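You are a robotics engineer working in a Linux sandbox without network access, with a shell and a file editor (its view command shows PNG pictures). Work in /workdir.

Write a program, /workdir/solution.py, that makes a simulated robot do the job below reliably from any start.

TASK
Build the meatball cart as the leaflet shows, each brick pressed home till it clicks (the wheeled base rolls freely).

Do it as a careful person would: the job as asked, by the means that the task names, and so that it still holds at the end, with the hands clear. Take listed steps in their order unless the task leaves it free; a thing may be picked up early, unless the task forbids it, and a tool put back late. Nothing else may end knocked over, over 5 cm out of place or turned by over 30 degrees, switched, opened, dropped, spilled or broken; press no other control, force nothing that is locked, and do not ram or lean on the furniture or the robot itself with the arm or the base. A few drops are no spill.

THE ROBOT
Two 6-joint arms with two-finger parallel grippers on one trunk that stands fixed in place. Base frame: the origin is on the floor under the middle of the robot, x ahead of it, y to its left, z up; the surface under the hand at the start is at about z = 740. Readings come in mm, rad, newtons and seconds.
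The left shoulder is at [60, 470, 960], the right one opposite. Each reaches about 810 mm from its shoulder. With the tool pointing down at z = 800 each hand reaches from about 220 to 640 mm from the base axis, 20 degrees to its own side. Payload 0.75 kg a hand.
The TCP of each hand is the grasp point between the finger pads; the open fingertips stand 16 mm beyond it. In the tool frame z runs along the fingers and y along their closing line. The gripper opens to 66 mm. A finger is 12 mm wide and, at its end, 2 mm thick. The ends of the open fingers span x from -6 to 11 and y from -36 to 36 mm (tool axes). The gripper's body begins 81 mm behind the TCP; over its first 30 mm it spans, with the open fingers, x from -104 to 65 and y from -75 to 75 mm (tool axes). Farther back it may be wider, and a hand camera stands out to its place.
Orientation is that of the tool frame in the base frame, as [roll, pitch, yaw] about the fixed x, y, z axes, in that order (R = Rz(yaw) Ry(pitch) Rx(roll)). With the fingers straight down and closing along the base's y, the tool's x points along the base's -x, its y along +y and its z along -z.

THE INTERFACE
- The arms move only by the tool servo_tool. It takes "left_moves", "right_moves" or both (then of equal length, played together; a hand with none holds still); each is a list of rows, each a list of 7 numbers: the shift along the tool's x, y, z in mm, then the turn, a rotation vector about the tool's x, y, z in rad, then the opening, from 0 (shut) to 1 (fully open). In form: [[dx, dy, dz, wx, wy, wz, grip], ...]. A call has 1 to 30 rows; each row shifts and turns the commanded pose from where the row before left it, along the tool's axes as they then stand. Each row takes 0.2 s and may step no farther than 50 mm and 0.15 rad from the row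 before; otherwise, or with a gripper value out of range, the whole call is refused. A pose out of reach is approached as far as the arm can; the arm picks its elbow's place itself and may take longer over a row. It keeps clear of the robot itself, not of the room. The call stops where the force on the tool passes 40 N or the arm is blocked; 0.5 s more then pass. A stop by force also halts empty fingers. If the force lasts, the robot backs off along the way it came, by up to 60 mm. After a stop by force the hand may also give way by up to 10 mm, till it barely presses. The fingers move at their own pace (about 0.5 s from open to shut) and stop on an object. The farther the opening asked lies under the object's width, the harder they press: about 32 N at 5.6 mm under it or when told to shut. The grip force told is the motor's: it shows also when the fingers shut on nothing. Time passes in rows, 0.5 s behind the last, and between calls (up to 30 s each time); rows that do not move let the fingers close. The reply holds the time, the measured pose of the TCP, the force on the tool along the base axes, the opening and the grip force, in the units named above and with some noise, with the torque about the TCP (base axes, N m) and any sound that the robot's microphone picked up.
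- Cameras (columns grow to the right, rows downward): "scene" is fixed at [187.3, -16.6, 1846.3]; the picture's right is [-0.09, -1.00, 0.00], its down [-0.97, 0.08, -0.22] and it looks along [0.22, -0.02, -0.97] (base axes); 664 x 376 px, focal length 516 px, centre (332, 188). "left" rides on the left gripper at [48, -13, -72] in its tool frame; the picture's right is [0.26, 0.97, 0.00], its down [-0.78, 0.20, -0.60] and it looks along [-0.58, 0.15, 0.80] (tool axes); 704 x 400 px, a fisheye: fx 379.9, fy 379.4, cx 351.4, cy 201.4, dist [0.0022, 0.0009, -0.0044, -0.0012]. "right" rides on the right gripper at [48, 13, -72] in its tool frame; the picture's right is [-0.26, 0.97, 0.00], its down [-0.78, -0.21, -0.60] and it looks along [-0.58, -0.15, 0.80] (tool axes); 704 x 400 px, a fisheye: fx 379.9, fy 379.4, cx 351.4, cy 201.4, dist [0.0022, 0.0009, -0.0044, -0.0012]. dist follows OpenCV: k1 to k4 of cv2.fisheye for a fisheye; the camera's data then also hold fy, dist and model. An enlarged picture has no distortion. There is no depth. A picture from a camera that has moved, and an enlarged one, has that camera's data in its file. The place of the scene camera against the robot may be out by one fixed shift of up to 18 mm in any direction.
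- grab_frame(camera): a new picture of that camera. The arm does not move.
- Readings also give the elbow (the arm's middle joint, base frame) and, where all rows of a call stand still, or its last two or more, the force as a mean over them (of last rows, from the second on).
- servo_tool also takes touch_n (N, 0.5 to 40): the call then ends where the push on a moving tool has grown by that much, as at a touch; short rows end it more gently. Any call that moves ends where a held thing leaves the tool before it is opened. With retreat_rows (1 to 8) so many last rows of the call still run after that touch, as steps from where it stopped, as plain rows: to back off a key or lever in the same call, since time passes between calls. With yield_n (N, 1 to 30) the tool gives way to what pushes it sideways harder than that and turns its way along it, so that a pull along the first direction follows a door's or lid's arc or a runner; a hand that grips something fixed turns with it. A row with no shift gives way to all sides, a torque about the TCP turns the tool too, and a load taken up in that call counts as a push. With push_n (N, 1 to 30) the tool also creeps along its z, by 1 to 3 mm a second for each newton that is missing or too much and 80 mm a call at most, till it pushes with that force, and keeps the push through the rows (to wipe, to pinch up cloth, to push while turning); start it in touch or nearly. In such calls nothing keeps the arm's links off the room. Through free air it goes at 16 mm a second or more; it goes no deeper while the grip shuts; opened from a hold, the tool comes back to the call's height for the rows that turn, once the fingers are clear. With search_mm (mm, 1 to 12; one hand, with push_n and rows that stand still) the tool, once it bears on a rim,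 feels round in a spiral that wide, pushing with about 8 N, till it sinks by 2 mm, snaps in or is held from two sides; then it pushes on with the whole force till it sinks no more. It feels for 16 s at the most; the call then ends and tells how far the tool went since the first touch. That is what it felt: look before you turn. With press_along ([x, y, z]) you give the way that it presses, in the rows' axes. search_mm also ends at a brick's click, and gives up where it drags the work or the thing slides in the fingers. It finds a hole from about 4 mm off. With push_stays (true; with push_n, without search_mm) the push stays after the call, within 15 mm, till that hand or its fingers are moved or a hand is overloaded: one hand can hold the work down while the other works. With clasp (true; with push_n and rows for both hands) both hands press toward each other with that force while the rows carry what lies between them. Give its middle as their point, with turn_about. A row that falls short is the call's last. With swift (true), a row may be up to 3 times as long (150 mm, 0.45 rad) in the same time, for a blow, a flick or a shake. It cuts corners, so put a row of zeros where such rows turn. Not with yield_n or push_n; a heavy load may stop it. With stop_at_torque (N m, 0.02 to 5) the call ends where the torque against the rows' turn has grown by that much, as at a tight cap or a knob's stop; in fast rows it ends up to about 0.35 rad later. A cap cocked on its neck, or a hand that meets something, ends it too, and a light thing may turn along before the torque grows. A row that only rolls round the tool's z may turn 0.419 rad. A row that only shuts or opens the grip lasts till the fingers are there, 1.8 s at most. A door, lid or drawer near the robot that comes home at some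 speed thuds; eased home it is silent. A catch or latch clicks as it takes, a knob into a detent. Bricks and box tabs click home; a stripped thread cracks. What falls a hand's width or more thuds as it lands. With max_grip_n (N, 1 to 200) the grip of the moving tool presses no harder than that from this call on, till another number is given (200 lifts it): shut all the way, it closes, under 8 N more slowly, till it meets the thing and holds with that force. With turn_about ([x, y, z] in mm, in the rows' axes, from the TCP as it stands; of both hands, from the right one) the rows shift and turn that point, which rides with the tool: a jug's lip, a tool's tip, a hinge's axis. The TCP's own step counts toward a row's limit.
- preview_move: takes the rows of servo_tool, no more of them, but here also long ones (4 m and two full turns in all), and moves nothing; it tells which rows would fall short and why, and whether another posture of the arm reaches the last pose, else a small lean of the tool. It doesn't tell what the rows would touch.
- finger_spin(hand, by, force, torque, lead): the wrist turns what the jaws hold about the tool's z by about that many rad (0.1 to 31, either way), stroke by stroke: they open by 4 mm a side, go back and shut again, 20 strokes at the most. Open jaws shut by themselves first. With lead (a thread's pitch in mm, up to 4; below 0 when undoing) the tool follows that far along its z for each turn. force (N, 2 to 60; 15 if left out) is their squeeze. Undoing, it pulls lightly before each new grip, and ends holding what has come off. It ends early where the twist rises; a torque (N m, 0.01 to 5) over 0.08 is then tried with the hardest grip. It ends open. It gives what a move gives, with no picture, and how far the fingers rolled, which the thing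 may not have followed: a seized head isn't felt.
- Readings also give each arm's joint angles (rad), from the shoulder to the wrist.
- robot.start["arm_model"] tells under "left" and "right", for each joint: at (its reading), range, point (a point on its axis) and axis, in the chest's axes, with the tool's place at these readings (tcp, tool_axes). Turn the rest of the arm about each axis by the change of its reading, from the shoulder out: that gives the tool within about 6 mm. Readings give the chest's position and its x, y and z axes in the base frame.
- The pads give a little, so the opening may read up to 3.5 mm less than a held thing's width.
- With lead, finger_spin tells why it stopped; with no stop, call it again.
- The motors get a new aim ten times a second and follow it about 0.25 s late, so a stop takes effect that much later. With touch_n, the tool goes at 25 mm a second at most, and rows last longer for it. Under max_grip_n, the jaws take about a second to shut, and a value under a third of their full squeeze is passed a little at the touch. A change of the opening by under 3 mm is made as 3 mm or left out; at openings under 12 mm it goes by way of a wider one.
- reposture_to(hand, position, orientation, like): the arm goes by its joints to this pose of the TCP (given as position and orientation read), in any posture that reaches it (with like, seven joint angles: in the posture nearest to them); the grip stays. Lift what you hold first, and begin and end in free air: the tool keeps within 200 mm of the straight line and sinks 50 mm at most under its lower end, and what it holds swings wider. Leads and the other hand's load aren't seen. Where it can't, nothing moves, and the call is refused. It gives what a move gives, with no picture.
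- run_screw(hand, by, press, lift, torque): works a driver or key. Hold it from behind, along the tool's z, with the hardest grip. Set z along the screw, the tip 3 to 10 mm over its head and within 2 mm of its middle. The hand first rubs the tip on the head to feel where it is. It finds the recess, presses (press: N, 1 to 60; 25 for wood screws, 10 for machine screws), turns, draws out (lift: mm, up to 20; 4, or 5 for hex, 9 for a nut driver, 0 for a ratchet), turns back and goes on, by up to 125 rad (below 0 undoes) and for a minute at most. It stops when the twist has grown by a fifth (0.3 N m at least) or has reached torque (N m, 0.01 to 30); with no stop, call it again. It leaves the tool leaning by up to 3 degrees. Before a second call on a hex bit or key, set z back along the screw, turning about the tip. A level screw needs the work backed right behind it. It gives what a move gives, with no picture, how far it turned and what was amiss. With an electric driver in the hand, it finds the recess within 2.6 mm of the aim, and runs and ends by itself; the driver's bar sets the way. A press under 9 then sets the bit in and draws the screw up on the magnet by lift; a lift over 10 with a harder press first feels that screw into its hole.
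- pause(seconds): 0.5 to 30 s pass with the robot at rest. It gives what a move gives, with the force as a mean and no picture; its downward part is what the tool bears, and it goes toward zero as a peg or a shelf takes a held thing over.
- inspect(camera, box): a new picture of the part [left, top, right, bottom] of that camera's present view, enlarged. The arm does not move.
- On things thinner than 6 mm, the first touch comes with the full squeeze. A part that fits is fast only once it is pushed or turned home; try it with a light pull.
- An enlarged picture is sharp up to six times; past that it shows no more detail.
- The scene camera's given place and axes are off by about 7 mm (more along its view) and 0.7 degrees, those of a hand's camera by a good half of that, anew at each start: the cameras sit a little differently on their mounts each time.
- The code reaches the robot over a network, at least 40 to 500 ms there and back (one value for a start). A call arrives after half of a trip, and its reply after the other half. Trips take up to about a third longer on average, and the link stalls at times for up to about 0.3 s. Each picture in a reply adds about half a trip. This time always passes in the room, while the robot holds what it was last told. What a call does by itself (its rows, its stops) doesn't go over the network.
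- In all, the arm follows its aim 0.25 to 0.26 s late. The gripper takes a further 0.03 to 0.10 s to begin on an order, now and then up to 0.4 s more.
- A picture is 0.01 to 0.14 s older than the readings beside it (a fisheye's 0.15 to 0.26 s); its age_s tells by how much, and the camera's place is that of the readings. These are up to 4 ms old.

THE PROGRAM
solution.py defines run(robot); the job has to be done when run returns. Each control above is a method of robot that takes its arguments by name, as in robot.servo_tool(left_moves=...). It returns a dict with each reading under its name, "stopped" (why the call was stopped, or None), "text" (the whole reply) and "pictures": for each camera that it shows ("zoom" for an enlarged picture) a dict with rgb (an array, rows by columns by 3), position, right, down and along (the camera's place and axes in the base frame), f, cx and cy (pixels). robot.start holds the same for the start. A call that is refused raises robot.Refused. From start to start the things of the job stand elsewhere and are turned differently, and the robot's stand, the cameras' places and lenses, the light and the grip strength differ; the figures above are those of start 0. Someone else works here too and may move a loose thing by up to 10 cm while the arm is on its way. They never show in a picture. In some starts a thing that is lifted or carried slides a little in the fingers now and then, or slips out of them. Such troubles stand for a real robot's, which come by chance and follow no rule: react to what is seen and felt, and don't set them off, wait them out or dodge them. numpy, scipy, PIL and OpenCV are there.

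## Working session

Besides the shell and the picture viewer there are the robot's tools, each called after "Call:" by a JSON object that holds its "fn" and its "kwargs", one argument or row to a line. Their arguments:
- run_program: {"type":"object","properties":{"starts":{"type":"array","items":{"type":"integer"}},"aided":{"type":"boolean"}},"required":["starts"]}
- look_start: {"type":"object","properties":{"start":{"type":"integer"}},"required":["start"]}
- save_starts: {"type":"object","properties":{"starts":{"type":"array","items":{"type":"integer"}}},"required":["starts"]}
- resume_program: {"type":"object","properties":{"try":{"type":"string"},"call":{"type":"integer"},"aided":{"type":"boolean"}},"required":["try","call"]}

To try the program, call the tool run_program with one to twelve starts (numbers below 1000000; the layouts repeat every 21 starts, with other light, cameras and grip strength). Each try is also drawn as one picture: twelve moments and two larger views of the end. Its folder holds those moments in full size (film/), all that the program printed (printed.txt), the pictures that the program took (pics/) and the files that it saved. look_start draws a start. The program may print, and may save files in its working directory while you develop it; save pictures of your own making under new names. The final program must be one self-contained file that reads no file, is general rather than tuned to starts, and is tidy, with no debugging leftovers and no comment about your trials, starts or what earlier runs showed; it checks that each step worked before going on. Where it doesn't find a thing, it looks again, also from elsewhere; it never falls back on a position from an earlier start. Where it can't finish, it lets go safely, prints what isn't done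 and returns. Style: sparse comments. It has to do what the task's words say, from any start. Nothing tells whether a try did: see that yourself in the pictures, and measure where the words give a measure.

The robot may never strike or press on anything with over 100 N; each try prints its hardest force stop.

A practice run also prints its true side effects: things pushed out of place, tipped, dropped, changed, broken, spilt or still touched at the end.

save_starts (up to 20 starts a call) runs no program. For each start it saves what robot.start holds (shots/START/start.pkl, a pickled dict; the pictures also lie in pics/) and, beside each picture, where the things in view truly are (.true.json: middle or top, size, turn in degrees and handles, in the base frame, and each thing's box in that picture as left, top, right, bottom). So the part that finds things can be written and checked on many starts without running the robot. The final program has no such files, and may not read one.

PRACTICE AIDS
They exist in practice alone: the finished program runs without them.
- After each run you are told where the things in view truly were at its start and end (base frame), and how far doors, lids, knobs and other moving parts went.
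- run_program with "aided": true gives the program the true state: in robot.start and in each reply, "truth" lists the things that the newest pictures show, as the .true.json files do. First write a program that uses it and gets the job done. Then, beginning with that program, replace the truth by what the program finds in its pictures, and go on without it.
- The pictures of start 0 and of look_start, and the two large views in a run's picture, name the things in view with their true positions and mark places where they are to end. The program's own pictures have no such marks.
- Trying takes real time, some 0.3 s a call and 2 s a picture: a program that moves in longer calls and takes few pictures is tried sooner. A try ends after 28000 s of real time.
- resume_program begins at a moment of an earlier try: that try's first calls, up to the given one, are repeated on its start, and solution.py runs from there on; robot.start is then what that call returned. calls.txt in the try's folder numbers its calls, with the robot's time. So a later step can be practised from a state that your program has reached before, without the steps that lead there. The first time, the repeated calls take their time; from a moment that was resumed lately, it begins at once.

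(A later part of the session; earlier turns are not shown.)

```bash
cd /workdir && cat src/1_geom.py src/2_shapes.py
```

```text
"""Builds the meatball cart of the leaflet from the loose bricks on the table."""
import contextlib
import copy
import functools
import itertools

import cv2
import numpy as np
from scipy.linalg import block_diag
from scipy.optimize import linear_sum_assignment
from scipy.spatial import ConvexHull
from scipy.spatial.transform import Rotation

EX, EY, EZ = np.eye(3)


# ---------------------------------------------------------------- poses

def rot(vector):
    return cv2.Rodrigues(np.asarray(vector, float))[0]


def rotvec(R):
    return Rotation.from_matrix(R).as_rotvec()


def pose(R=np.eye(3), p=(0, 0, 0)):
    T = np.eye(4)
    T[:3, :3], T[:3, 3] = R, p
    return T


def shift(x=0.0, y=0.0, z=0.0):
    return pose(p=(x, y, z))


def flat(x, y, z, yaw):
    return pose(rot(EZ * yaw), (x, y, z))


def inv(T):
    return pose(T[:3, :3].T, -T[:3, :3].T @ T[:3, 3])


def apply(T, points):
    return np.asarray(points, float) @ T[:3, :3].T + T[:3, 3]


def twist(T):
    return np.r_[T[:3, 3], rotvec(T[:3, :3])]


def from_twist(v):
    return pose(rot(v[3:]), v[:3])


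def yaw_of(T):
    return np.arctan2(T[1, 0] - T[0, 1], T[0, 0] + T[1, 1])


def tilt_of(T):
    return np.arccos(np.clip(T[2, 2], -1, 1))


def unit(v):
    return v / (np.linalg.norm(v, axis=-1, keepdims=True) + 1e-12)


def wrap(angle, period=2 * np.pi):
    return (angle + period / 2) % period - period / 2


def box_corners(x0, x1, y0, y1, z0, z1):
    return np.array(list(itertools.product((x0, x1), (y0, y1), (z0, z1))), float)


def circle(n):
    a = (np.arange(n) + 0.5) * 2 * np.pi / n
    return np.c_[np.cos(a), np.sin(a), np.zeros(n)]


def gap_between(A, B):
    """The shift and the turn from pose A to pose B, in the base's axes."""
    return np.r_[B[:3, 3] - A[:3, 3], rotvec(B[:3, :3] @ A[:3, :3].T)]


def between(A, B, t):
    gap = gap_between(A, B) * t
    return pose(rot(gap[3:]) @ A[:3, :3], A[:3, 3] + gap[:3])


def apart(A, B):
    return np.hypot(*(A[:2, 3] - B[:2, 3]))


def both_axes(R):
    return np.kron(np.eye(2), R)


# ---------------------------------------------------------------- the parts

PITCH, BRICK, PLATE, PLAY = 16.0, 19.2, 6.4, 0.2
STUD_R, HOLE_R, STUD_H = 4.7, 2.75, 4.3
DECK, WHEEL_R, AXLE = 31.6, 14.5, 49.0
EDGE, HOLE, RIM, FOOT = range(4)


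class Shape:
    """Convex solids and upright cylinders, with samples along their edges."""

    def __init__(self):
        self.hulls, self.planes = [], []
        self.cylinders = np.zeros((0, 5))
        self.points, self.tangents = np.zeros((0, 3)), np.zeros((0, 3))
        self.kinds = np.zeros(0, int)

    def add_edge(self, points, tangents, kind=EDGE):
        self.points = np.vstack([self.points, points])
        self.tangents = np.vstack([self.tangents, np.broadcast_to(tangents, np.shape(points))])
        self.kinds = np.r_[self.kinds, np.broadcast_to(kind, len(points))]

    def add_line(self, a, b, kind=EDGE):
        a, b = np.array(a, float), np.array(b, float)
        n = max(2, int(np.linalg.norm(b - a) / 1.6))
        self.add_edge(a + np.outer((np.arange(n) + 1) / (n + 1), b - a), unit(b - a), kind)

    def add_ring(self, centre, radius, kind, n=12):
        self.add_edge(centre + radius * circle(n), np.cross(EZ, circle(n)), kind)

    def add_hull(self, corners):
        self.hulls.append(np.array(corners, float))
        self.planes.append(np.unique(ConvexHull(corners).equations.round(5), axis=0))

    def add_prism(self, outline, half_width):
        """A convex outline of (x, z) points, drawn out along y."""
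        self.add_hull([(x, y, z) for x, z in outline for y in (-half_width, half_width)])
        floor = min(z for _, z in outline)
        for (x0, z0), (x1, z1) in zip(outline, outline[1:] + outline[:1]):
            if abs(x0) == outline[1][0]:
                self.add_line((x0, -half_width, z0), (x0, half_width, z0), FOOT if z0 == floor else EDGE)
            for y in (-half_width, half_width):
                self.add_line((x0, y, z0), (x1, y, z1), FOOT if z0 == z1 == floor else EDGE)

    def add_stud(self, x, y, z):
        self.cylinders = np.vstack([self.cylinders, (x, y, STUD_R, z, z + STUD_H)])
        self.add_ring((x, y, z + STUD_H), HOLE_R, HOLE)
        self.add_ring((x, y, z + STUD_H), STUD_R, RIM)

    def add_shape(self, other, T):
        for corners in other.hulls:
            self.add_hull(apply(T, corners))
        c = other.cylinders.copy()
        c[:, :2] = c[:, :2] @ T[:2, :2].T + T[:2, 3]
        c[:, 3:] += T[2, 3]
        self.cylinders = np.vstack([self.cylinders, c])
        self.add_edge(apply(T, other.points), other.tangents @ T[:3, :3].T, other.kinds)

    def hides(self, eye, points, grow=-0.12):
        """Which points lie behind the solids, as seen from the eye."""
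        ray = points - eye
        hidden = np.zeros(len(points), bool)
        with np.errstate(divide="ignore", invalid="ignore"):
            for planes in self.planes:
                slope = ray @ planes[:, :3].T
                t = (grow - planes[:, :3] @ eye - planes[:, 3]) / np.where(slope == 0, 1e-12, slope)
                enter = np.where(slope < 0, t, 0).max(1)
                hidden |= enter < np.where(slope >= 0, t, 1).min(1).clip(max=1)
            if len(self.cylinders):
                c, ray = self.cylinders, ray[~hidden]
                off = eye[:2] - c[:, :2]
                a = (ray[:, :2] ** 2).sum(1)[:, None]
                b = ray[:, :2] @ off.T
                root = np.sqrt(b * b - a * ((off ** 2).sum(1) - (c[:, 2] + grow) ** 2))
                t0, t1 = (c[:, 3] - grow - eye[2]) / ray[:, 2:], (c[:, 4] + grow - eye[2]) / ray[:, 2:]
                enter = np.maximum((-b - root) / a, np.minimum(t0, t1)).clip(min=0)
                leave = np.minimum((-b + root) / a, np.maximum(t0, t1)).clip(max=1)
                hidden[~hidden] = (enter < leave).any(1)
        return hidden

    def edges(self, eye):
        """The edge samples that face the eye, with the flanks of round bodies."""
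        points, tangents, kinds = [self.points], [self.tangents], [self.kinds]
        for x, y, r, z0, z1 in self.cylinders[self.cylinders[:, 2] > STUD_R + 1]:
            d = eye[:2] - (x, y)
            if np.linalg.norm(d) > r + 1:
                z = np.linspace(z0 + 1, z1 - 1, 11)
                for side in (-1, 1):
                    a = np.arctan2(d[1], d[0]) + side * np.arccos(r / np.linalg.norm(d))
                    points.append(np.outer(z, EZ) + (x + r * np.cos(a), y + r * np.sin(a), 0))
                    tangents.append(np.tile(EZ, (len(z), 1)))
                    kinds.append(np.full(len(z), EDGE))
        points, tangents, kinds = np.vstack(points), np.vstack(tangents), np.concatenate(kinds)
        seen = ~self.hides(eye, points)
        return points[seen], tangents[seen], kinds[seen]

    def lying(self, W):
        """A copy whose foot is what lies lowest at a pose."""
        shape, heights = copy.copy(self), self.points @ W[2, :3]
        shape.kinds = np.where(self.kinds % FOOT > 0, self.kinds, np.where(heights < heights.min() + 1.5, FOOT, EDGE))
        return shape

    def solids(self):
        ring = circle(20)
        return self.hulls + [np.vstack([ring * r + (x, y, z) for z in (z0, z1)]) for x, y, r, z0, z1 in self.cylinders]


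def placed_blocks(blocks, T):
    """Blocks are rounded posts: x, y, yaw, two half sizes, corner radius, top."""
    blocks = np.array(blocks, float)
    blocks[:, :2] = blocks[:, :2] @ T[:2, :2].T + T[:2, 3]
    blocks[:, 2] += yaw_of(T)
    blocks[:, 6] += T[2, 3]
    return blocks


def block_gaps(points, blocks):
    """The distance of every point from every block."""
    x, y, yaw, a, b, r, top = blocks.T
    dx, dy = points[:, :1] - x, points[:, 1:2] - y
    u = np.abs(dx * np.cos(yaw) + dy * np.sin(yaw)) - a + r
    v = np.abs(dy * np.cos(yaw) - dx * np.sin(yaw)) - b + r
    side = np.hypot(u.clip(min=0), v.clip(min=0)) + np.maximum(u, v).clip(max=0) - r
    above = points[:, 2:] - top
    return np.hypot(side.clip(min=0), above.clip(min=0)) + np.maximum(side, above).clip(max=0)


class Kind:
    """A sort of part; its frame lies in the middle of its underside, x along nx."""

    def __init__(self, name, colour, form, nx, ny, height):
        self.name, self.colour, self.form = name, colour, form
        self.nx, self.ny, self.height = nx, ny, height
        self.half = a, b = np.array([nx, ny]) * PITCH / 2 - PLAY
        self.period = np.pi * (2 if form == "slope" else 1 if nx != ny else 1 / 2 if nx > 1 else 1 / 8)
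        self.turns = np.array([-2, 0, 2]) / np.hypot(a, b)
        self.shape = shape = Shape()
        self.blocks = [(0, 0, 0, a, b, 0, height)]
        if form == "round":
            shape.cylinders = np.array([(0, 0, a, 0, height)])
            shape.add_ring((0, 0, height), a, EDGE, 24 * nx)
            shape.add_ring((0, 0, 0), a, FOOT, 24 * nx)
            if nx == 1:  # the hollow of its underside
                shape.add_edge(STUD_R * circle(16), np.cross(circle(16), EZ), HOLE)
            self.blocks = [(0, 0, 0, a, a, a, height)]
            self.turns = np.arange(-4, 5) * np.pi / 18 if nx > 1 else np.zeros(1)
        elif form == "slope":
            shape.add_prism([(-a, 0), (a, 0), (a, 3.8), (-8, height), (-a, height)], b)
        else:
            low = height - PLATE if form == "base" else 0
            shape.add_prism([(-a, low), (a, low), (a, height), (-a, height)], b)
        if form == "base":
            tyre = WHEEL_R * circle(16)[:, [0, 2, 1]]
            for x, side in itertools.product((-AXLE, AXLE), (-1, 1)):
                shape.add_hull(np.vstack([tyre + (x, side * y, WHEEL_R) for y in (33, 45)]))
                self.blocks.append((x, side * 39, 0, WHEEL_R, 6, 0, 2 * WHEEL_R))
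        self.bulk = shape.solids()
        self.colours = [colour] * len(self.bulk)
        sole = [np.linspace(-h, h, int(h / 5) + 2) for h in (a, 45 if form == "base" else b)]
        self.sole = np.vstack([circle(12) * a, 0 * EZ]) if form == "round" else np.array(list(itertools.product(*sole, [0])))
        self.studs = [((i - (nx - 1) / 2) * PITCH, (j - (ny - 1) / 2) * PITCH)
                      for i in range(1 if form == "slope" else nx) for j in range(ny)]
        for x, y in self.studs:
            shape.add_stud(x, y, height)
            self.blocks.append((x, y, 0, STUD_R, STUD_R, STUD_R, height + STUD_H))

    def corners(self):
        return np.vstack(self.shape.solids())

    def resting(self, R):
        """The part's pose when it is turned so and lies with its middle over the origin."""
        points = self.corners @ R.T
        return pose(R, -np.r_[(points.min(0) + points.max(0))[:2] / 2, points[:, 2].min()])

    def sides(self, angle=np.pi / 2):
        """Its poses when tipped by an angle, to each side that makes a difference."""
        yaws = np.arange(0, self.period - 0.01, np.pi / 8 if self.form == "round" else np.pi / 2)
        return [self.resting(rot(EY * angle) @ rot(EZ * yaw)) for yaw in yaws]

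    def joined(self, kind, T):
        """This assembly with one more part."""
        whole = copy.deepcopy(self)
        whole.name, whole.colour = "cart", "any"
        whole.height = max(self.height, T[2, 3] + kind.height)
        blocks, shape = placed_blocks(kind.blocks, T), whole.shape
        bare = (block_gaps(shape.points, blocks[:1])[:, 0] > 1) | (shape.points[:, 2] < T[2, 3] + 1) | (shape.kinds % FOOT == 0)
        shape.points, shape.tangents, shape.kinds = shape.points[bare], shape.tangents[bare], shape.kinds[bare]
        shape.add_shape(kind.shape, T)
        whole.bulk = [*self.bulk, *(apply(T, corners) for corners in kind.bulk)]
        whole.colours = self.colours + kind.colours
        whole.blocks = np.vstack([self.blocks, blocks])
        return whole


BASE = Kind("wheeled base", "dark", "base", 8, 4, DECK)
BLUE = Kind("blue 2x4 brick", "blue", "box", 4, 2, BRICK)
BAR = Kind("white 1x4 brick", "white", "box", 4, 1, BRICK)
GREEN = Kind("green round brick", "green", "round", 2, 2, BRICK)
COUNTER = Kind("yellow 3x4 plate", "yellow", "box", 4, 3, PLATE)
GREY = Kind("grey round brick", "grey", "round", 2, 2, BRICK)
LID = Kind("black 2x2 plate", "dark", "box", 2, 2, PLATE)
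BOWLS = Kind("white round brick", "white", "round", 2, 2, BRICK)
ORANGE = Kind("orange 2x2 brick", "orange", "box", 2, 2, BRICK)
CHILLI = Kind("red 1x1 round brick", "red", "round", 1, 1, BRICK)
SOY = Kind("brown 1x1 round brick", "brown", "round", 1, 1, BRICK)
WINDOW = Kind("window frame", "white", "box", 4, 1, 2 * BRICK)
ROOF = Kind("red 2x8 plate", "red", "box", 8, 2, PLATE)
RIDGE = Kind("white 2x2 brick", "white", "box", 2, 2, BRICK)
SLOPE = Kind("red sloped brick", "red", "slope", 3, 2, BRICK)
LAMP = Kind("yellow round brick", "yellow", "round", 2, 2, BRICK)


def seat(along, across, plates, quarter_turns=0):
    """A part's pose on the base: its middle in studs from the corner stud, its level in plates."""
    return flat((along - 3.5) * PITCH, (across - 1.5) * PITCH, DECK + plates * PLATE, quarter_turns * np.pi / 2)


# The leaflet: step, part, place.
LEAFLET = [
    (2, BLUE, seat(0.5, 1.5, 0, 1)), (2, BLUE, seat(6.5, 1.5, 0, 1)),
    (3, BAR, seat(3.5, 0, 0)), (3, GREEN, seat(3.5, 2.5, 0)),
    (4, COUNTER, seat(1, 1.5, 3, 1)), (4, COUNTER, seat(6, 1.5, 3, 1)),
    (5, GREY, seat(3.5, 2.5, 3)), (5, LID, seat(3.5, 2.5, 6)),
    (6, BOWLS, seat(5.5, 0.5, 4)), (6, ORANGE, seat(1.5, 1.5, 4)),
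    (7, CHILLI, seat(2, 0, 4)), (7, SOY, seat(5, 3, 4)),
    (8, WINDOW, seat(0, 1.5, 4, 1)), (8, WINDOW, seat(7, 1.5, 4, 1)),
    (9, ROOF, seat(3.5, 1.5, 10)),
    (10, RIDGE, seat(3.5, 1.5, 11)), (10, SLOPE, seat(1, 1.5, 11, 2)), (10, SLOPE, seat(6, 1.5, 11)),
    (11, LAMP, seat(3.5, 1.5, 14)),
]
STOCK = [BASE] + [kind for _, kind, _ in LEAFLET]
KINDS = list(dict.fromkeys(STOCK))


@functools.cache
def cart_with(count):
    """The cart when so many of the leaflet's parts are on it."""
    return cart_with(count - 1).joined(*LEAFLET[count - 1][1:]) if count else BASE
```

```bash
cd /workdir && cat src/3_vision.py src/4_find.py
```

```text
# ---------------------------------------------------------------- fitting shapes to pictures

WEIGHT = np.array([1.0, 1.0, 0.35, 0.35])
CONTRAST = 0.022


class Picture:
    """An enlarged, undistorted picture; T is the camera's pose as the robot reads it."""

    def __init__(self, data):
        self.rgb = np.ascontiguousarray(data["rgb"], np.uint8)
        self.f, self.centre = data["f"], np.array([data["cx"], data["cy"]]) - 0.5
        self.size = np.array(self.rgb.shape[1::-1])
        u, _, v = np.linalg.svd(np.column_stack([data["right"], data["down"], data["along"]]))
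        self.T = pose(u @ v, data["position"])

    def project(self, points):
        return points[..., :2] / np.maximum(points[..., 2:], 1.0) * self.f + self.centre

    def rays(self, pixels):
        xy = (np.asarray(pixels, float) - self.centre) / self.f
        return np.concatenate([xy, np.ones_like(xy[..., :1])], -1)

    def inside(self, pixels, margin=0):
        return ((pixels > margin) & (pixels < self.size - 1 - margin)).all(-1)

    @functools.lru_cache(maxsize=3)
    def slopes(self, blur):
        """Gradients of the colours along columns and rows, as a share of the brightness nearby."""
        image = cv2.GaussianBlur(self.rgb.astype(np.float32), (0, 0), blur)
        level = cv2.blur(cv2.dilate(image, np.ones((9, 9))), (3, 3)) + 15
        return [cv2.Sobel(image, -1, *d, scale=blur / 8) / level for d in ((1, 0), (0, 1))]

    def response(self, pixels, normals, holes, blur):
        """Edge strength across the normals; a stud's hole counts only if it is dark inside."""
        where = np.ascontiguousarray(pixels, np.float32)
        gx, gy = (cv2.remap(g, where, None, cv2.INTER_LINEAR) for g in self.slopes(blur))
        n = normals.astype(np.float32)
        across = gx * n[..., :1] + gy * n[..., 1:]
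        along = gy * n[..., :1] - gx * n[..., 1:]
        size = np.sqrt(np.einsum("...i,...i", across, across) / 3)
        stray = np.sqrt(np.einsum("...i,...i", along, along) / 3)
        return np.maximum(size - 0.7 * stray, 0) * np.where(holes & (across @ np.ones(3, np.float32) < 0), 0, 1)


def edge_normals(points, tangents):
    d = tangents[..., :2] * points[..., 2:] - points[..., :2] * tangents[..., 2:]
    return unit(np.stack([-d[..., 1], d[..., 0]], -1))


def visible_edges(pic, shape, T, blockers=()):
    """Edge samples of a shape at pose T (camera frame) that nothing covers."""
    points, tangents, kinds = shape.edges(inv(T)[:3, 3])
    cam = apply(T, points)
    keep = (cam[:, 2] > 20) & pic.inside(pic.project(cam), 3)
    keep &= np.linalg.norm(np.cross(unit(cam), tangents @ T[:3, :3].T), axis=1) > 0.15
    for other, at in blockers:
        back = inv(at)
        keep[keep] = ~other.hides(back[:3, 3], apply(back, cam[keep]), 0.6)
    return points[keep], tangents[keep], kinds[keep]


def score_poses(pic, edges, poses, blur):
    """How well the edge samples meet the picture's edges, for each of many poses."""
    pick = np.flatnonzero(edges[2] <= HOLE)
    pick = pick[np.unique(np.linspace(0, len(pick) - 1, 130).astype(int))]
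    points, tangents, kinds = (a[pick] for a in edges)
    scores = []
    for chunk in np.array_split(np.asarray(poses, np.float32), len(poses) // 1500 + 1):
        turn = chunk[:, :3, :3].transpose(0, 2, 1)
        cam = points.astype(np.float32) @ turn + chunk[:, None, :3, 3]
        r = pic.response(pic.project(cam), edge_normals(cam, tangents.astype(np.float32) @ turn), kinds == HOLE, blur)
        scores.append((r / (r + 2 * CONTRAST)).mean(1))
    return np.concatenate(scores)


class Fit:
    """A pose in the camera's frame, its covariance, and the share, number and pixels of the edge samples that it meets."""

    def __init__(self, T, support=0.0, count=0, samples=0, cover=np.eye(6) * 1e4, met=np.zeros((0, 2))):
        self.T, self.support, self.count, self.samples, self.cover, self.met = T, support, count, samples, cover, met


def refine(pic, shape, T, blockers, prior, doubt):
    """Moves the shape onto the edges nearby. doubt is the covariance of the prior pose, in the shape's axes."""
    stiff = np.linalg.inv(doubt)
    for reach in (2.0, 1.3, 0.8, 0.5):
        if reach in (2.0, 0.8):
            points, tangents, kinds = visible_edges(pic, shape, T, blockers)
        if len(points) < 12:
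            return Fit(T)
        cam = apply(T, points)
        scale = pic.f / np.median(cam[:, 2])
        width = max(2.5, reach * scale)
        steps = np.linspace(-width, width, 2 * int(min(width * 1.5, 14)) + 1)
        pixels, normals = pic.project(cam), edge_normals(cam, tangents @ T[:3, :3].T)
        r = pic.response(pixels[:, None] + normals[:, None] * steps[:, None], normals[:, None],
                         (kinds == HOLE)[:, None], 1.6 if width > 8 else 1.0)
        low, mid, high = r[:, :-2], r[:, 1:-1], r[:, 2:]
        strength = np.where((mid > low) & (mid >= high), mid ** 2 / (mid ** 2 + CONTRAST ** 2), 0)
        peak = ((high - low) / (4 * mid - 2 * low - 2 * high + 1e-9)).clip(-1, 1)
        offsets = steps[1:-1] + (steps[1] - steps[0]) * peak
        rank = strength * np.sqrt(mid)
        rows = np.arange(len(points))
        for soft in (0.7, 0.5, 0.35, 0.25):
            tolerance = max(0.8, soft * width)
            cam = apply(T, points)
            miss = offsets - ((pic.project(cam) - pixels) * normals).sum(1)[:, None]
            best = (rank / (1 + (miss / tolerance) ** 2)).argmax(1)
            miss, sure = miss[rows, best], strength[rows, best]
            weight = WEIGHT[kinds] * sure / (1 + (miss / tolerance) ** 2) ** 2 / 4
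            lever = np.c_[normals, -(normals * cam[:, :2]).sum(1) / cam[:, 2]] * (pic.f / cam[:, 2:]) @ T[:3, :3]
            A = np.c_[lever, np.cross(points, lever)]
            H = A.T @ (A * weight[:, None]) + stiff
            T = T @ from_twist(np.linalg.solve(H, A.T @ (weight * miss) - stiff @ twist(inv(prior) @ T)))
    main = kinds <= HOLE
    met = sure * (np.abs(miss) < max(1.0, 0.25 * scale)) * main
    refine.detail = points, kinds, miss, sure, lever  # dbg
    pixels = pic.project(apply(T, points[met > 0.5]))
    return Fit(T, met.sum() / max(main.sum(), 1), met.sum(), len(points), np.linalg.inv(H), pixels)


def pose_grid(shifts, turns):
    poses = np.array([pose(rot(turn)) for turn in turns])[:, None].repeat(len(shifts), 1)
    poses[..., :3, 3] = shifts
    return poses.reshape(-1, 4, 4)


def search(pic, shape, T, poses, blockers, doubt, tries=2):
    """Refines the best few of many poses near T."""
    edges = visible_edges(pic, shape, T, blockers)
    if (edges[2] <= HOLE).sum() < 20:
        return Fit(T)
    scores = score_poses(pic, edges, poses, 3.0 if pic.f / np.linalg.norm(T[:3, 3]) > 2.6 else 1.6)
    fits = []
    for _ in range(tries):
        start = poses[scores.argmax()]
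        fits.append(refine(pic, shape, start, blockers, start, doubt))
        scores[np.linalg.norm((poses - start)[:, :3, [0, 3]] * (15, 1), axis=(1, 2)) < 3] = 0
    return max(fits, key=lambda fit: fit.support)


def spread(*sigmas):
    return np.diag(np.square(sigmas, dtype=float))


# ---------------------------------------------------------------- finding parts on the table

TABLE = 740.0
SHRINK = 2

# Ranges of log(R/G), log(B/G) and log G, taken against the table's wood.
COLOURS = {
    "wood": ((-0.13, 0.24), (-0.24, 0.17), (-1.1, 0.4)),
    "yellow": ((-0.08, 0.42), (-9, -0.26), (-1.4, 0.6)),
    "green": ((-9, -0.17), (-9, 0.1), (-1.4, 0.7)),
    "orange": ((0.26, 1.15), (-9, 0.05), (-1.5, 0.4)),
    "red": ((0.3, 9), (-0.3, 0.8), (-3.5, 0.2)),
    "brown": ((0.05, 0.9), (-0.5, 0.5), (-3.5, -0.7)),
    "blue": ((-9, -0.05), (0.68, 9), (-3.5, 0.5)),
    "white": ((-0.42, 0.02), (0.17, 0.75), (-0.55, 9)),
    "grey": ((-0.42, 0.02), (0.17, 0.75), (-1.4, 0.3)),
    "dark": ((-0.42, 0.1), (0.1, 0.8), (-9, -0.4)),
}


def swell(mask, by):
    disc = cv2.getStructuringElement(cv2.MORPH_ELLIPSE, (2 * abs(by) + 1,) * 2)
    return (cv2.dilate if by > 0 else cv2.erode)(mask.astype(np.uint8), disc) > 0


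def blobs(mask):
    count, labels = cv2.connectedComponents(mask.astype(np.uint8))
    return (labels == n for n in range(1, count))


def share(mask, within):
    return mask[within].mean() if within.any() else 0.0


def silhouette(pic, solids, T):
    """The shrunken picture's pixels that convex solids cover."""
    mask = np.zeros(pic.size[::-1] // SHRINK, np.uint8)
    for corners in solids:
        cam = apply(T, corners)
        if cam[:, 2].min() > -20 and cam[:, 2].max() > 20:
            pixels = ((pic.project(cam) + 0.5) / SHRINK - 0.5).clip(-1500, 1500)
            cv2.fillConvexPoly(mask, cv2.convexHull((pixels * 16).astype(np.int32)), 1, shift=4)
    return mask > 0


class View:
    """A picture sorted into colours, with its camera's true pose; slack is the doubt about that, in rad."""

    def __init__(self, pic, camera, slack, blockers, heading):
        self.pic, self.camera, self.slack, self.blockers = pic, camera, slack, blockers
        self.heading = heading  # of the cart, whose two ends look much alike
        self.covered = np.zeros(pic.size[::-1] // SHRINK, bool)
        for shape, T in blockers:
            self.covered |= swell(silhouette(pic, shape.solids(), T), 3)
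        self.taken = np.zeros_like(self.covered)
        rgb = cv2.resize(pic.rgb, pic.size // SHRINK, interpolation=cv2.INTER_AREA).astype(np.float32) + 8
        r, g, b = rgb.transpose(2, 0, 1)
        rough = (g > 0.72 * r) & (g < 0.95 * r) & (b > 0.35 * r) & (b < 0.68 * r) & (r > 110) & ~self.covered
        logs = np.log(rgb / (np.median(rgb[rough], 0) if rough.mean() > 0.03 else (200, 160, 104)))
        self.tones = np.stack([logs[..., 0] - logs[..., 1], logs[..., 2] - logs[..., 1], logs[..., 1]], -1)
        self.colour = {name: ~self.covered & (cv2.inRange(self.tones, *np.array(box, float).T.copy()) > 0)
                       for name, box in COLOURS.items()}
        self.colour["any"] = ~self.covered & ~self.colour["wood"]
        busy = cv2.blur(np.abs(logs[..., 1] - cv2.GaussianBlur(logs[..., 1], (0, 0), 1.5)), (5, 5))
        self.wood = self.colour["wood"] & (busy < 0.045)
        self.colour["yellow"] |= swell(swell(self.colour["yellow"], 5), -5) & ~self.wood  # glare bleaches it

    def mask_out(self, mask):
        self.covered |= mask
        for pixels in (self.wood, *self.colour.values()):
            pixels &= ~mask

    def on_plane(self, cells, z):
        """Where the rays through pixels of the shrunken picture meet a level plane."""
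        rays = self.pic.rays((np.asarray(cells) + 0.5) * SHRINK - 0.5) @ self.camera[:3, :3].T
        return self.camera[:3, 3] + rays * ((z - self.camera[2, 3]) / np.minimum(rays[..., 2], -0.05))[..., None]

    def ground(self):
        return self.on_plane(np.indices(self.covered.shape)[::-1].transpose(1, 2, 0), TABLE)

    def cover(self, kind, W):
        return silhouette(self.pic, kind.bulk, inv(self.camera) @ W)

    def agreement(self, kind, T):
        """How many pixels have the colour that the cart at a pose gives them; its studs alone look alike all along it."""
        agree = self.colour["wood"]
        for corners, colour in sorted(zip(kind.bulk, kind.colours), key=lambda solid: solid[0][:, 2].max()):
            agree = np.where(silhouette(self.pic, [corners], T), self.colour[colour], agree)
        return agree.sum()

    def hiding(self, parts):
        return self.blockers + [(part.kind.shape, inv(self.camera) @ part.pose) for part in parts]

    def guesses(self, kind, blob, taken):
        """Poses on the table whose outline suits a blob of colour, the best first."""
        cells = np.argwhere(blob)[:, ::-1]
        middle = self.on_plane(cells.mean(0), TABLE + kind.height / 2)
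        evidence = np.where(self.covered | taken, 0, np.where(self.wood, -0.7, self.colour[kind.colour]))
        evidence, found = evidence.astype(np.float32), []
        steps = 1 if kind.form == "round" else int(kind.period * np.hypot(*kind.half) / 5)
        for yaw in self.heading + (np.arange(steps) / steps - 0.5) * kind.period:
            inner = self.cover(kind, flat(*middle[:2], TABLE, yaw))
            if not 0.3 * inner.sum() < len(cells) < 12 * inner.sum():
                return []
            x, y, w, h = cv2.boundingRect(swell(inner, 4).astype(np.uint8))
            inner = inner[y:y + h, x:x + w]
            stamp = np.where(inner, 1.0, np.where(swell(inner, 1), 0, np.where(swell(inner, 4), -0.25, 0)))
            (x0, y0), (x1, y1) = cells.min(0) - (w // 2, h // 2), cells.max(0) + (w // 2, h // 2)
            field = cv2.copyMakeBorder(evidence, h, h + 1, w, w + 1, cv2.BORDER_CONSTANT)
            field = field[y0 + h:y1 + h + 2, x0 + w:x1 + w + 2]
            score = cv2.matchTemplate(field, (stamp / inner.sum()).astype(np.float32), cv2.TM_CCORR)
            _, best, _, at = cv2.minMaxLoc(score)
            place = self.on_plane(cells.mean(0) + at + (x0 - x, y0 - y), TABLE + kind.height / 2)
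            found.append((best, flat(*place[:2], TABLE, yaw)))
        found.sort(key=lambda f: -f[0])
        return [W for score, W in found[:4] if score > max(0.45, found[0][0] - 0.12)]

    def fit(self, kind, W, span, turns, taken, tries=1, others=()):
        """Searches round a pose on the table for a part's edges, and judges the fit by its colours too."""
        T = inv(self.camera) @ W
        towards = inv(T)[:3, 3] - EZ * kind.height
        grid = np.arange(-span, span + 0.1, 1.5)
        depths = (-self.slack, 0, self.slack) if self.slack > 0.015 else (0,)
        poses = T @ pose_grid([(x, y, 0) + towards * z for x in grid for y in grid for z in depths], np.outer(turns, EZ))
        lift = np.linalg.norm(towards) * self.slack + 0.5
        doubt = spread(9, 9, lift, self.slack, self.slack, 0.15)
        fit = search(self.pic, kind.shape, T, poses, self.hiding(others), doubt, tries)
        fit.kind, fit.pose, fit.mask = kind, self.camera @ fit.T, silhouette(self.pic, kind.bulk, fit.T)
        clear = ~self.covered & ~taken
        inside, ring = swell(fit.mask, -1) & clear, swell(fit.mask, 5) & ~swell(fit.mask, 2) & clear
        fit.share = fit.samples / max(len(kind.shape.edges(inv(fit.T)[:3, 3])[0]), 1)
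        spill = 0 if kind.colour == "any" else share(self.colour[kind.colour], ring)
        fit.match = (min(1, 0.4 + share(self.colour[kind.colour], inside)) * min(1, 1.3 - spill)
                     * np.exp(-((fit.pose[2, 3] - TABLE) / (3 * lift + 8)) ** 2))
        fit.quality = fit.support * fit.match * min(1, 0.3 + fit.share)
        if kind.colour in ("white", "grey") and inside.any():
            light = np.tanh(5 * np.percentile(self.tones[inside, 2], 70))
            fit.quality *= 0.85 + 0.15 * (light if kind.colour == "white" else -light)
        return fit

    def detect(self, kinds):
        """The parts that stand upright on the table, apart from those already taken."""
        found = []
        for colour in dict.fromkeys(kind.colour for kind in kinds):
            for blob in blobs(swell(swell(swell(self.colour[colour] & ~self.taken, 1), -3), 2)):
                near = swell(blob, 6) & ~swell(blob, 2) & ~self.covered
                taken = self.taken
                while (blob & ~taken).sum() > 40 and share(self.colour["wood"], near) > 0.25:
                    fits = [self.fit(kind, W, 3.0, kind.turns, taken) for kind in kinds if kind.colour == colour
                            for W in self.guesses(kind, blob & ~taken, taken)]
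                    fits = [fit for fit in fits if fit.quality > 0.42 and (fit.mask & blob & ~taken).sum() > 30]
                    if not fits:
                        break
                    found += fits
                    taken = taken | swell(max(fits, key=merit).mask, 2)
        kept = []
        for fit in sorted(found, key=merit, reverse=True):
            fit.votes = {}
            first = next((other for other in kept if share(other.mask, fit.mask) > 0.4), fit)
            if first is fit:
                kept.append(fit)
            if share(fit.mask, first.mask) > 0.6:
                first.votes.setdefault(fit.kind, fit.quality ** 2)
        return kept

    def fit_freely(self, kind, W, others):
        """Fits a part that may lie any way up, and on other parts."""
        T, grid = inv(self.camera) @ W, np.arange(-4.5, 4.6, 1.5)
        poses = inv(self.camera) @ pose_grid(list(itertools.product(grid, grid, (-3, 0, 3))), [EZ * 0]) @ W
        fit = search(self.pic, kind.shape.lying(W), T, poses, self.hiding(others), spread(3, 3, 3, 0.12, 0.12, 0.12))
        fit.kind, fit.pose, fit.mask = kind, self.camera @ fit.T, silhouette(self.pic, kind.bulk, fit.T)
        body = apply(fit.pose, np.vstack([kind.sole + EZ * z for z in (0.5, min(3.8, kind.height), kind.height * (kind is not SLOPE))]))
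        sunk = max([TABLE - body[:, 2].min()] + [-block_gaps(body, part.blocks).min() for part in others])
        inside, ring = swell(fit.mask, -1) & ~self.covered, swell(fit.mask, 5) & ~swell(fit.mask, 2) & ~self.covered
        fit.match = min(1, 0.2 + share(self.colour[kind.colour], inside)) * min(1, 1.3 - share(self.colour[kind.colour], ring & ~self.taken))
        studs = silhouette(self.pic, kind.shape.solids(), fit.T) & ~swell(fit.mask, 1) & ~self.covered
        if studs.sum() > 15:  # they tell the top of a part on its side from its bottom
            fit.match *= min(1, 0.65 + 0.6 * share(self.colour[kind.colour], studs))
        fit.quality = fit.support * fit.match * min(1, fit.count / 35) * np.clip(2.5 - sunk / 2, 0, 1)
        fit.share = 1.0
        return fit

    def resting_places(self, kind, middle, others):
        """The likeliest of all the ways in which a fallen part could have come to rest round a point."""
        steps = np.arange(-125, 125.1, 1.25)
        field = np.stack(np.meshgrid(steps + middle[0], steps + middle[1], [0.0], indexing="ij"), -1).reshape(-1, 3)
        floor = np.full(len(field), TABLE)
        for block in [block for part in others for block in part.blocks if block[3] > STUD_R]:
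            floor = np.where(block_gaps(field, block[None])[:, 0] < 0, np.maximum(floor, block[6] + STUD_H / 2), floor)
        field, floor = (field + np.outer(floor, EZ)).reshape(len(steps), -1, 3), floor.reshape(len(steps), -1)
        leans = np.array(list(itertools.product(np.arange(-5, 6) * 0.15, repeat=2)))
        tilts = np.array([pose(rot(unit(np.array([b, -a, 0])) * np.arctan(np.hypot(a, b)))) for a, b in leans])
        own = swell(self.colour[kind.colour], 2) & ~self.covered
        starts, spots = [], field[::2, ::2].reshape(-1, 3)
        for rest in [np.eye(4), kind.resting(DOWN), *kind.sides()]:
            size = apply(rest, kind.corners).max(0)
            sole = np.array(list(itertools.product(*(np.linspace(-h, h, int(h / 5) + 2) for h in size[:2] - 1.5), [0])))
            pixels = self.pic.project(apply(inv(self.camera), spots + EZ * size[2] * 0.7))
            column, row = (pixels // SHRINK).astype(int).clip(0, np.array(own.shape[::-1]) - 1).T
            here = spots[own[row, column] & self.pic.inside(pixels)] * (1, 1, 0)
            period = kind.period if abs(rest[2, 2]) > 0.5 else 2 * np.pi
            for yaw in np.arange(0, period, 3 / np.hypot(*size[:2])) if len(here) else ():
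                feet = apply(flat(0, 0, 0, yaw), sole)
                cells = np.round(((here[:, None] + feet)[..., :2] - field[0, 0, :2]) / 1.25).astype(int).clip(0, len(steps) - 1)
                heights = (floor[cells[..., 0], cells[..., 1]][:, None].astype(np.float32) - (leans @ feet[:, :2].T).astype(np.float32)).max(2)
                poses = tilts[(heights + 3 * np.hypot(*leans.T)).argmin(1)] @ flat(0, 0, 0, yaw) @ rest
                poses[:, :3, 3] += here + np.outer(heights.min(1), EZ)
                like = flat(*np.median(here, 0)[:2], TABLE + 20, yaw) @ rest
                points, tangents, kinds = kind.shape.lying(like).edges(apply(inv(like), self.camera[:3, 3]))
                scores = score_poses(self.pic, (points, tangents, kinds), inv(self.camera) @ poses, 3.0)
                starts += [(scores[n] * (kinds <= HOLE).sum() ** 0.15, poses[n]) for n in np.argsort(-scores)[:1]]
        return [W for _, W in sorted(starts, key=lambda start: -start[0])[:30]]

    def seek(self, kind, middle, others, known):
        """The best fit of a fallen part, of those that do not just borrow the edges of known parts."""
        lines, unsure = np.zeros(self.pic.size[::-1], np.uint8), np.zeros_like(self.covered)
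        for part in others:
            if part in known:
                points, tangents, _ = visible_edges(self.pic, part.kind.shape, known[part].T)
                ends = self.pic.project(apply(known[part].T, np.stack([points - tangents, points + tangents], 1)))
                cv2.polylines(lines, list((ends * 16).astype(np.int32)), False, 1, 3, shift=4)
            else:
                unsure |= self.cover(part.kind, part.pose)

        def new(fit):
            column, row = fit.met.round().astype(int).clip(0, self.pic.size - 1).T
            return np.sum(lines[row, column] == 0) > max(20, 0.3 * len(row)) and share(unsure, fit.mask) < 0.5

        def good(fit):
            alone = share(self.colour["wood"], swell(fit.mask, 7) & ~swell(fit.mask, 3)) > 0.75 and fit.match > 0.95
            return fit.quality > (0.6 if alone else 0.72) and new(fit)

        fits = (self.fit_freely(kind, W, others) for W in self.resting_places(kind, middle, others))
        return max(filter(good, fits), key=lambda fit: fit.quality * np.sqrt(fit.count), default=None)


def merit(fit):
    return fit.quality * fit.count ** 0.25
```

```bash
cd /workdir && cat src/7_scene.py
```

```text
# ---------------------------------------------------------------- what is where

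CELL, CORNER, CELLS = 5.0, np.array([0.0, -1000.0]), (240, 400)
LEAFLET_WIDTH, LEAFLET_HEIGHT, LEAFLET_LEAN = 420.0, 275.0, 0.38


def cells_of(points):
    index = ((np.asarray(points)[..., :2] - CORNER) // CELL).astype(int).clip(0, np.array(CELLS) - 1)
    return index[..., 0], index[..., 1]


def nearest_turn(W, like, period):
    """W, turned by its part's symmetry so that it is most like another pose."""
    turn = yaw_of(inv(W) @ like)
    return W @ flat(0, 0, 0, turn - wrap(turn, period))


def level(W):
    return flat(W[0, 3], W[1, 3], TABLE, yaw_of(W))


def settled(kind, W, eye=None):
    """A pose put right by what is known of the table; its error lies along the way from the eye."""
    gap = apply(W, kind.corners)[:, 2].min() - TABLE
    if gap < 5:
        ray = EZ if eye is None else W[:3, 3] - eye
        W = shift(*-gap * ray / ray[2]) @ W
    return level(W) if gap < 5 and tilt_of(W) < 0.12 else W


class Part:
    def __init__(self, kind, W):
        self.kind, self.pose, self.votes = kind, W, {}
        self.misses = []  # the hand's poses at which taking it failed
        self.unseen = False

    @property
    def astray(self):
        """Whether it lies otherwise than upright on the table."""
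        return self.pose[2, 3] > TABLE + 0.01 or self.pose[2, 2] < 0.9999

    @property
    def blocks(self):
        if not self.astray:
            return placed_blocks(self.kind.blocks, self.pose)
        points = apply(self.pose, self.kind.corners)
        middle, size, degrees = cv2.minAreaRect(points[:, :2].astype(np.float32))
        return np.array([(*middle, np.radians(degrees), size[0] / 2, size[1] / 2, 0, points[:, 2].max())])


class Scene:
    """The table, the leaflet and the loose parts. One Kalman filter holds the parts' poses and both arms' errors."""

    def __init__(self, hands):
        self.hands, self.parts = hands, []
        self.stock = list(STOCK)  # what ought to stand on the table
        self.last_seen, self.heading = {}, 0.0
        self.cover = spread(*ERRORS, *ERRORS)
        self.postures = [np.zeros(6) for _ in hands]
        self.inset = None  # how far each cell lies inside the table's edge
        self.leaflet, self.leaflet_half = None, 0.0

    def slot(self, owner):
        if isinstance(owner, Hand):
            return self.hands.index(owner) * len(ERRORS) + np.arange(len(ERRORS))
        return 2 * len(ERRORS) + 3 * self.parts.index(owner) + np.arange(3)

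    def add(self, kind, W):
        self.parts.append(Part(kind, level(W)))
        self.cover = block_diag(self.cover, spread(40, 40, 0.5))
        return self.parts[-1]

    def remove(self, part):
        self.cover = np.delete(np.delete(self.cover, self.slot(part), 0), self.slot(part), 1)
        self.parts.remove(part)
        self.last_seen[part.kind] = part.pose

    def loosen(self, part, mm):
        if part in self.parts:
            self.cover[self.slot(part), self.slot(part)] += np.square([mm, mm, mm / 40])

    def near(self, W, reach, without=None):
        return [part for part in self.parts if part is not without and apart(part.pose, W) < reach]

    def of_kind(self, kind):
        return [part for part in self.parts if part.kind is kind]

    def missing(self):
        return [kind for kind in dict.fromkeys(self.stock) if len(self.of_kind(kind)) < self.stock.count(kind)]

    def sensitivity(self, hand, q, point, part=None):
        H = np.zeros((6, len(self.cover)))
        H[:, self.slot(hand)] = hand.arm.levers(q, point)
        if part:
            H[[0, 1, 5], self.slot(part)] = -1
        return H

    def doubt(self, hand, q, part):
        """How far off a part may appear, in mm."""
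        H = self.sensitivity(hand, q, part.pose[:3, 3], part)[:2]
        return np.sqrt(np.trace(H @ self.cover @ H.T))

    def absorb(self, hand, pic, part, fit):
        """Corrects the filter by one sighting."""
        camera = hand.arm.tips(pic.q) @ inv(hand.fingers)
        seen = camera @ fit.T
        miss = gap_between(nearest_turn(seen, part.pose, part.kind.period), part.pose)
        miss[5] *= part.kind.nx > 1
        ray = np.r_[seen[:3, 3] - camera[:3, 3], 0, 0, 0]
        by_size = 0.3 * np.linalg.norm(ray) / (pic.f * np.hypot(*part.kind.half))
        noise = (3 * both_axes(seen[:3, :3]) @ fit.cover @ both_axes(seen[:3, :3]).T
                 + np.outer(ray, ray) * by_size ** 2 + spread(0.15, 0.15, 0.2, 0.004, 0.004, 0.002))
        H = self.sensitivity(hand, pic.q, seen[:3, 3], part)

        def surprise():
            return miss @ np.linalg.solve(H @ self.cover @ H.T + noise, miss)

        if surprise() > 25:
            self.loosen(part, 1 + np.hypot(*miss[:2]) + 40 * abs(miss[5]))
        trace("absorb", pic.call, hand.side, part.kind.name, fit.support, fit.quality, miss, surprise(), np.linalg.norm(ray))  # dbg
        gain = np.linalg.solve(H @ self.cover @ H.T + noise * max(1, surprise() / 6), H @ self.cover).T
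        change = gain @ miss
        self.cover -= gain @ H @ self.cover
        self.cover = (self.cover + self.cover.T) / 2
        for each in self.hands:
            each.arm.correct(each.arm.errors + change[self.slot(each)])
        for each in self.parts:
            x, y, turn = change[self.slot(each)]
            each.pose = pose(rot(EZ * turn) @ each.pose[:3, :3], each.pose[:3, 3] + (x, y, 0))
        if part.kind.form == "base":
            self.heading = yaw_of(part.pose)

    def view(self, hand, pic):
        """The picture from where the filter puts its camera, with what lies off the table masked."""
        n, wobble = self.hands.index(hand), self.slot(hand)[18:]
        keep = np.exp(-np.linalg.norm(pic.q - self.postures[n]) / 0.5)
        self.postures[n] = pic.q
        self.cover[wobble] *= keep
        self.cover[:, wobble] *= keep
        self.cover[wobble, wobble] += (1 - keep ** 2) * ERRORS[18:] ** 2
        hand.arm.correct(np.r_[hand.arm.errors[:18], hand.arm.errors[18:] * keep])
        camera = hand.arm.tips(pic.q) @ inv(hand.fingers)
        H = self.sensitivity(hand, pic.q, camera[:3, 3])[2:5]
        sigma = np.sqrt(np.diag(H @ self.cover @ H.T)) / (camera[2, 3] - TABLE, 1, 1)
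        view = View(pic, camera, min(0.045, 0.005 + 1.5 * sigma.max()), hand.blockers(pic), self.heading)
        if self.inset is not None:
            ground = view.ground()
            view.mask_out((self.inset[cells_of(ground)] <= 0) | (self.leaflet_gaps(ground) < -3))
        return view

    def list_parts(self, hand, pic):
        """Adds to the candidates what one picture of the survey shows."""
        view = self.view(hand, pic)
        for fit in sorted(view.detect(KINDS), key=lambda fit: (STOCK.count(fit.kind), -fit.count)):
            if view.slack > 0.025 and (fit.kind.ny == 1 or fit.quality < 0.7):
                continue
            W = hand.arm.tips(pic.q) @ inv(hand.fingers) @ fit.T
            gaps = [apart(W, part.pose) / (12 + min(40, 3 * self.doubt(hand, pic.q, part)) * (part.kind is fit.kind))
                    for part in self.parts]
            part = self.parts[np.argmin(gaps)] if min(gaps, default=1) < 1 else self.add(fit.kind, W)
            for kind, vote in fit.votes.items():
                part.votes[kind] = part.votes.get(kind, 0) + vote
            if part.kind is not fit.kind and max(part.votes, key=part.votes.get) is fit.kind:
                part.kind, part.pose = fit.kind, level(W)
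                self.loosen(part, 10)
            if part.kind is fit.kind:
                self.absorb(hand, pic, part, fit)
        return view

    def take_stock(self):
        """Keeps the candidates that best make up the leaflet's parts."""
        votes = np.array([[part.votes.get(kind, 0) for kind in STOCK] for part in self.parts]).reshape(-1, len(STOCK))
        chosen = {self.parts[a]: STOCK[b] for a, b in zip(*linear_sum_assignment(-votes)) if votes[a, b] > 0.35}
        for part in list(self.parts):
            note("  ", part.kind.name, part.pose[:2, 3].round(), round(np.degrees(yaw_of(part.pose))), {k.name[:9]: round(float(v), 1) for k, v in part.votes.items()}, "" if chosen.get(part) is part.kind else "-> " + (chosen[part].name if part in chosen else "dropped")) if chosen.get(part) is not part.kind else 0  # dbg
            if part not in chosen:
                self.remove(part)
            elif part.kind is not chosen[part]:
                part.kind = chosen[part]
                self.loosen(part, 6)

    def chart(self, views):
        """Finds the table's top and the foot of the leaflet."""
        wood, rim = np.zeros(CELLS, bool), np.zeros(CELLS, bool)
        for view in views:
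            ground = view.ground()
            near = np.linalg.norm(ground - view.camera[:3, 3], axis=-1) < 800
            wood[cells_of(ground[swell(view.wood, -2) & near])] = True
            for blob in blobs(swell(swell(view.colour["white"], 2), -2)):
                if blob.sum() > 1800:
                    rim[cells_of(ground[blob & near & swell(view.wood, 5)])] = True
        top = max(blobs(swell(swell(wood, -2), 2)), key=np.sum)
        hull = cv2.convexHull(np.argwhere(top)[:, ::-1].astype(np.int32))
        top = cv2.fillConvexPoly(np.zeros(CELLS, np.uint8), hull, 1)
        self.inset = cv2.distanceTransform(swell(top, 1).astype(np.uint8), cv2.DIST_L2, 5) * CELL
        points = (np.argwhere(rim) + 0.5) * CELL + CORNER
        points = points[points[:, 0] > 420]
        while len(points) > 20:
            lines = [(np.sum(np.abs(depths - d) < 4), yaw, d) for yaw in np.arange(-0.4, 0.41, 0.01)
                     for depths in [points @ (np.cos(yaw), np.sin(yaw))]
                     for d in [np.argmax(np.bincount((depths / 4).astype(int).clip(0))) * 4 + 2]]
            count, yaw, d = max(lines)
            if count < 20:
                break
            local = apply(inv(flat(0, 0, 0, yaw) @ shift(d)), np.c_[points, np.zeros(len(points))])
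            low, high = np.percentile(local[np.abs(local[:, 0]) < 4, 1], (1, 99))
            self.leaflet = flat(0, 0, 0, yaw) @ shift(d - 3, (low + high) / 2, TABLE)
            self.leaflet_half = LEAFLET_WIDTH / 2 + abs(LEAFLET_WIDTH - high + low) / 2 + 5
            points = points[local[:, 0] < -25]

    def learn(self, shots):
        """Calibrates the arms on the survey's pictures, then reads the pictures again."""
        for hand, pic in shots:
            self.list_parts(hand, pic)
        self.chart(self.view(hand, pic) for hand, pic in shots)
        for part in list(self.parts):
            self.remove(part)
        self.cover *= 2
        for hand, pic in shots:
            self.list_parts(hand, pic)
        self.take_stock()
        self.last_seen.clear()

    def track(self, view, part, doubt, closely):
        """Fits a known part near where it ought to be."""
        kind, span = part.kind, 1.5 * np.clip(round(1 + 1.3 * doubt), 2, 5)
        others = [other for other in self.near(part.pose, 120, part) if part.astray or other.astray]
        if part.astray:
            return view.fit_freely(kind, part.pose, others)
        turns = kind.turns if kind.form == "round" else np.array([-1.5, 0, 1.5]) / np.hypot(*kind.half)
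        fit = view.fit(kind, part.pose, span, turns, view.taken, 2, others)
        if closely and kind.form == "base":
            rolled = [view.fit(kind, part.pose @ shift(x), 7.5, turns, view.taken, 1, others) for x in (-PITCH, PITCH)]
            return max(fit, *rolled, key=lambda each: view.agreement(kind, each.T) + 3000 * each.support + 300 * (each is fit))
        return fit

    def study(self, hand, pic, focus=None, sought=None, around=None):
        """Brings the parts in a picture up to date, and may seek a fallen one around a point. Returns their fits."""
        view, fits = self.view(hand, pic), {}
        self.loosen(focus, 1.0)
        for part in sorted(self.parts, key=lambda part: (not part.astray, part is not focus)):
            shown = view.cover(part.kind, part.pose) & ~view.covered & ~view.taken
            if shown.sum() < 60:
                continue
            fit = self.track(view, part, self.doubt(hand, pic.q, part), part is focus)
            trace("track", pic.call, part.kind, fit.T, fit.support, fit.quality, fit.count, fit.share, part is focus, view.blockers)  # dbg
            note("  weak", round(fit.support, 2), round(fit.match, 2), round(fit.count)) if part is focus and (fit.support * fit.match < 0.5 or fit.count < 35) else 0  # dbg
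            if fit.quality > 0.5 or (fit.support * fit.match > 0.42 and fit.count > 25 and part is focus):
                fits[part] = fit
                view.taken |= swell(fit.mask, 2)
            elif share(view.wood, shown) > 0.7 and shown.sum() > 0.4 * fit.mask.sum() and fit.share > 0.3:
                note("gone:", part.kind.name, part.pose[:2, 3].round(), pic.call)  # dbg
                self.remove(part)
            else:
                view.taken |= shown & (fit.share < 0.4)
        for fit in view.detect(list(dict.fromkeys(self.stock))):
            others = sorted((part for part in self.of_kind(fit.kind) if part not in fits and not part.astray),
                            key=lambda part: apart(part.pose, fit.pose))
            there = [part for part in self.parts if apart(part.pose, fit.pose) < 12]
            if others and others[0] in there:
                part = others[0]
            elif fit.quality < 0.68 or any(part in fits or part.kind in fit.votes for part in there):
                continue
            elif fit.kind in self.missing():
                part = self.add(fit.kind, fit.pose)
            elif others and apart(others[0].pose, fit.pose) < 130:
                part = others[0]
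            else:
                continue
            note("MOVED", part.kind.name, round(apart(part.pose, fit.pose))) if apart(part.pose, fit.pose) > 15 else 0  # dbg
            note("found:", part.kind.name, part.pose[:2, 3].round(), "->", fit.pose[:2, 3].round(), round(fit.quality, 2), pic.call)  # dbg
            trace("track", pic.call, part.kind, fit.T, fit.support, fit.quality, fit.count, fit.share, part is focus, view.blockers)  # dbg
            self.loosen(part, apart(part.pose, fit.pose) + 5)
            part.pose = nearest_turn(level(fit.pose), part.pose, part.kind.period)
            fits[part] = fit
        if sought in self.missing() and sought in self.last_seen and self.of_kind(self.stock[0]):
            stray = max(blobs(swell(view.colour[sought.colour] & ~view.taken, -2)), key=np.sum, default=view.wood)
            middle = view.on_plane(np.argwhere(stray).mean(0)[::-1], TABLE + 20) if around is None else around
            fit = view.seek(sought, middle, self.near(shift(*middle), 260), fits)
            note("FALLEN", *((round(fit.quality, 2), round(fit.count), fit.pose[:3, 3].round(), round(tilt_of(fit.pose), 2)) if fit else ()))  # dbg
            trace("track", pic.call, sought, fit.T, fit.support, fit.quality, fit.count, 1, True, view.blockers) if fit else 0  # dbg
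            if fit:
                part = self.add(sought, fit.pose)
                part.pose, fits[part] = fit.pose, fit
        if focus:
            focus.unseen = True
        for part, fit in sorted(fits.items(), key=lambda item: item[0].astray):
            part.unseen = False
            camera = hand.arm.tips(pic.q) @ inv(hand.fingers)
            if part.astray:
                part.pose = settled(part.kind, camera @ fit.T, camera[:3, 3])
            else:
                self.absorb(hand, pic, part, fit)
        return fits

    def leaflet_gaps(self, points):
        if self.leaflet is None:
            return np.full(np.shape(points)[:-1], 1000.0)
        x, y, z = np.moveaxis(apply(inv(self.leaflet), points), -1, 0)
        face = z * np.sin(LEAFLET_LEAN) - x * np.cos(LEAFLET_LEAN)
        return np.maximum.reduce([face, np.abs(y) - self.leaflet_half, z - LEAFLET_HEIGHT])

    def blocks(self, *without):
        """All that stands on the table; a cart that is lost from sight may have rolled anywhere near."""
        lost = [(*W[:2, 3], 0, 200, 200, 200, TABLE + kind.height + STUD_H)
                for kind, W in self.last_seen.items() if kind.name == "cart" and kind in self.missing()]
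        return np.vstack([np.zeros((0, 7)), *lost, *(part.blocks for part in self.parts if part not in without)])

    def clearance(self, points, blocks):
        """The least distance of some points from the blocks and the leaflet, up to 25 mm."""
        gap = min(25.0, self.leaflet_gaps(points).min() - 3)
        points = points[points[:, 2] < blocks[:, 6].max(initial=0) + 25]
        if len(points):
            size = np.hypot(blocks[:, 3:4], blocks[:, 4:5]) + 25
            near = ((blocks[:, :2] + size > points[:, :2].min(0)) & (blocks[:, :2] - size < points[:, :2].max(0))).all(1)
            gap = block_gaps(points, blocks[near & (blocks[:, 6] + 25 > points[:, 2].min())]).min(initial=gap)
        return gap

    def hides(self, part, eye, W=None):
        """Whether other parts stand between an eye and a part."""
        middle = apply(part.pose if W is None else W, EZ * part.kind.height * 0.7)
        return self.clearance(np.linspace(middle, eye, 20), self.blocks(part)) < 1

    def route(self, hand, goal, margin):
        """Waypoints, in the arm's polar terms, of the lowest clear way to a pose."""
        arm, outline, blocks = hand.arm, hand.outline(), self.blocks()
        a, b = arm.polar(hand.tips), arm.polar(goal)

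        def clear(v, w):
            count = 2 + int(np.abs((v - w) * (max(v[1], w[1]), 1, 1, 130, 130, 130)).max() / 12)
            for X in map(arm.from_polar, np.linspace(v, w, count)):
                points = apply(X, outline)
                if (min(self.clearance(points, blocks), points[:, 2].min() - TABLE) < margin
                        or not 150 < arm.extent(X) < STRETCH or arm.joints(X)[4] > WRIST_BEND + 0.06 or arm.meets_stand(X)):
                    return False
            return True

        for radius, height in itertools.product((1000, 450, 330), np.arange(min(a[2], b[2]), 1080, 10)):
            ends = [np.r_[v[:2], max(v[2], height), v[3:]] for v in (a, b)]
            way = [arm.at_ease(v) for v in (ends[0], *(np.r_[v[0], min(v[1], radius), v[2:]] for v in ends), ends[1])]
            if all(clear(v, w) for v, w in zip(way, way[1:])):
                return [a, *way, b]
        raise Trouble("no clear way for the " + hand.side + " hand")
```

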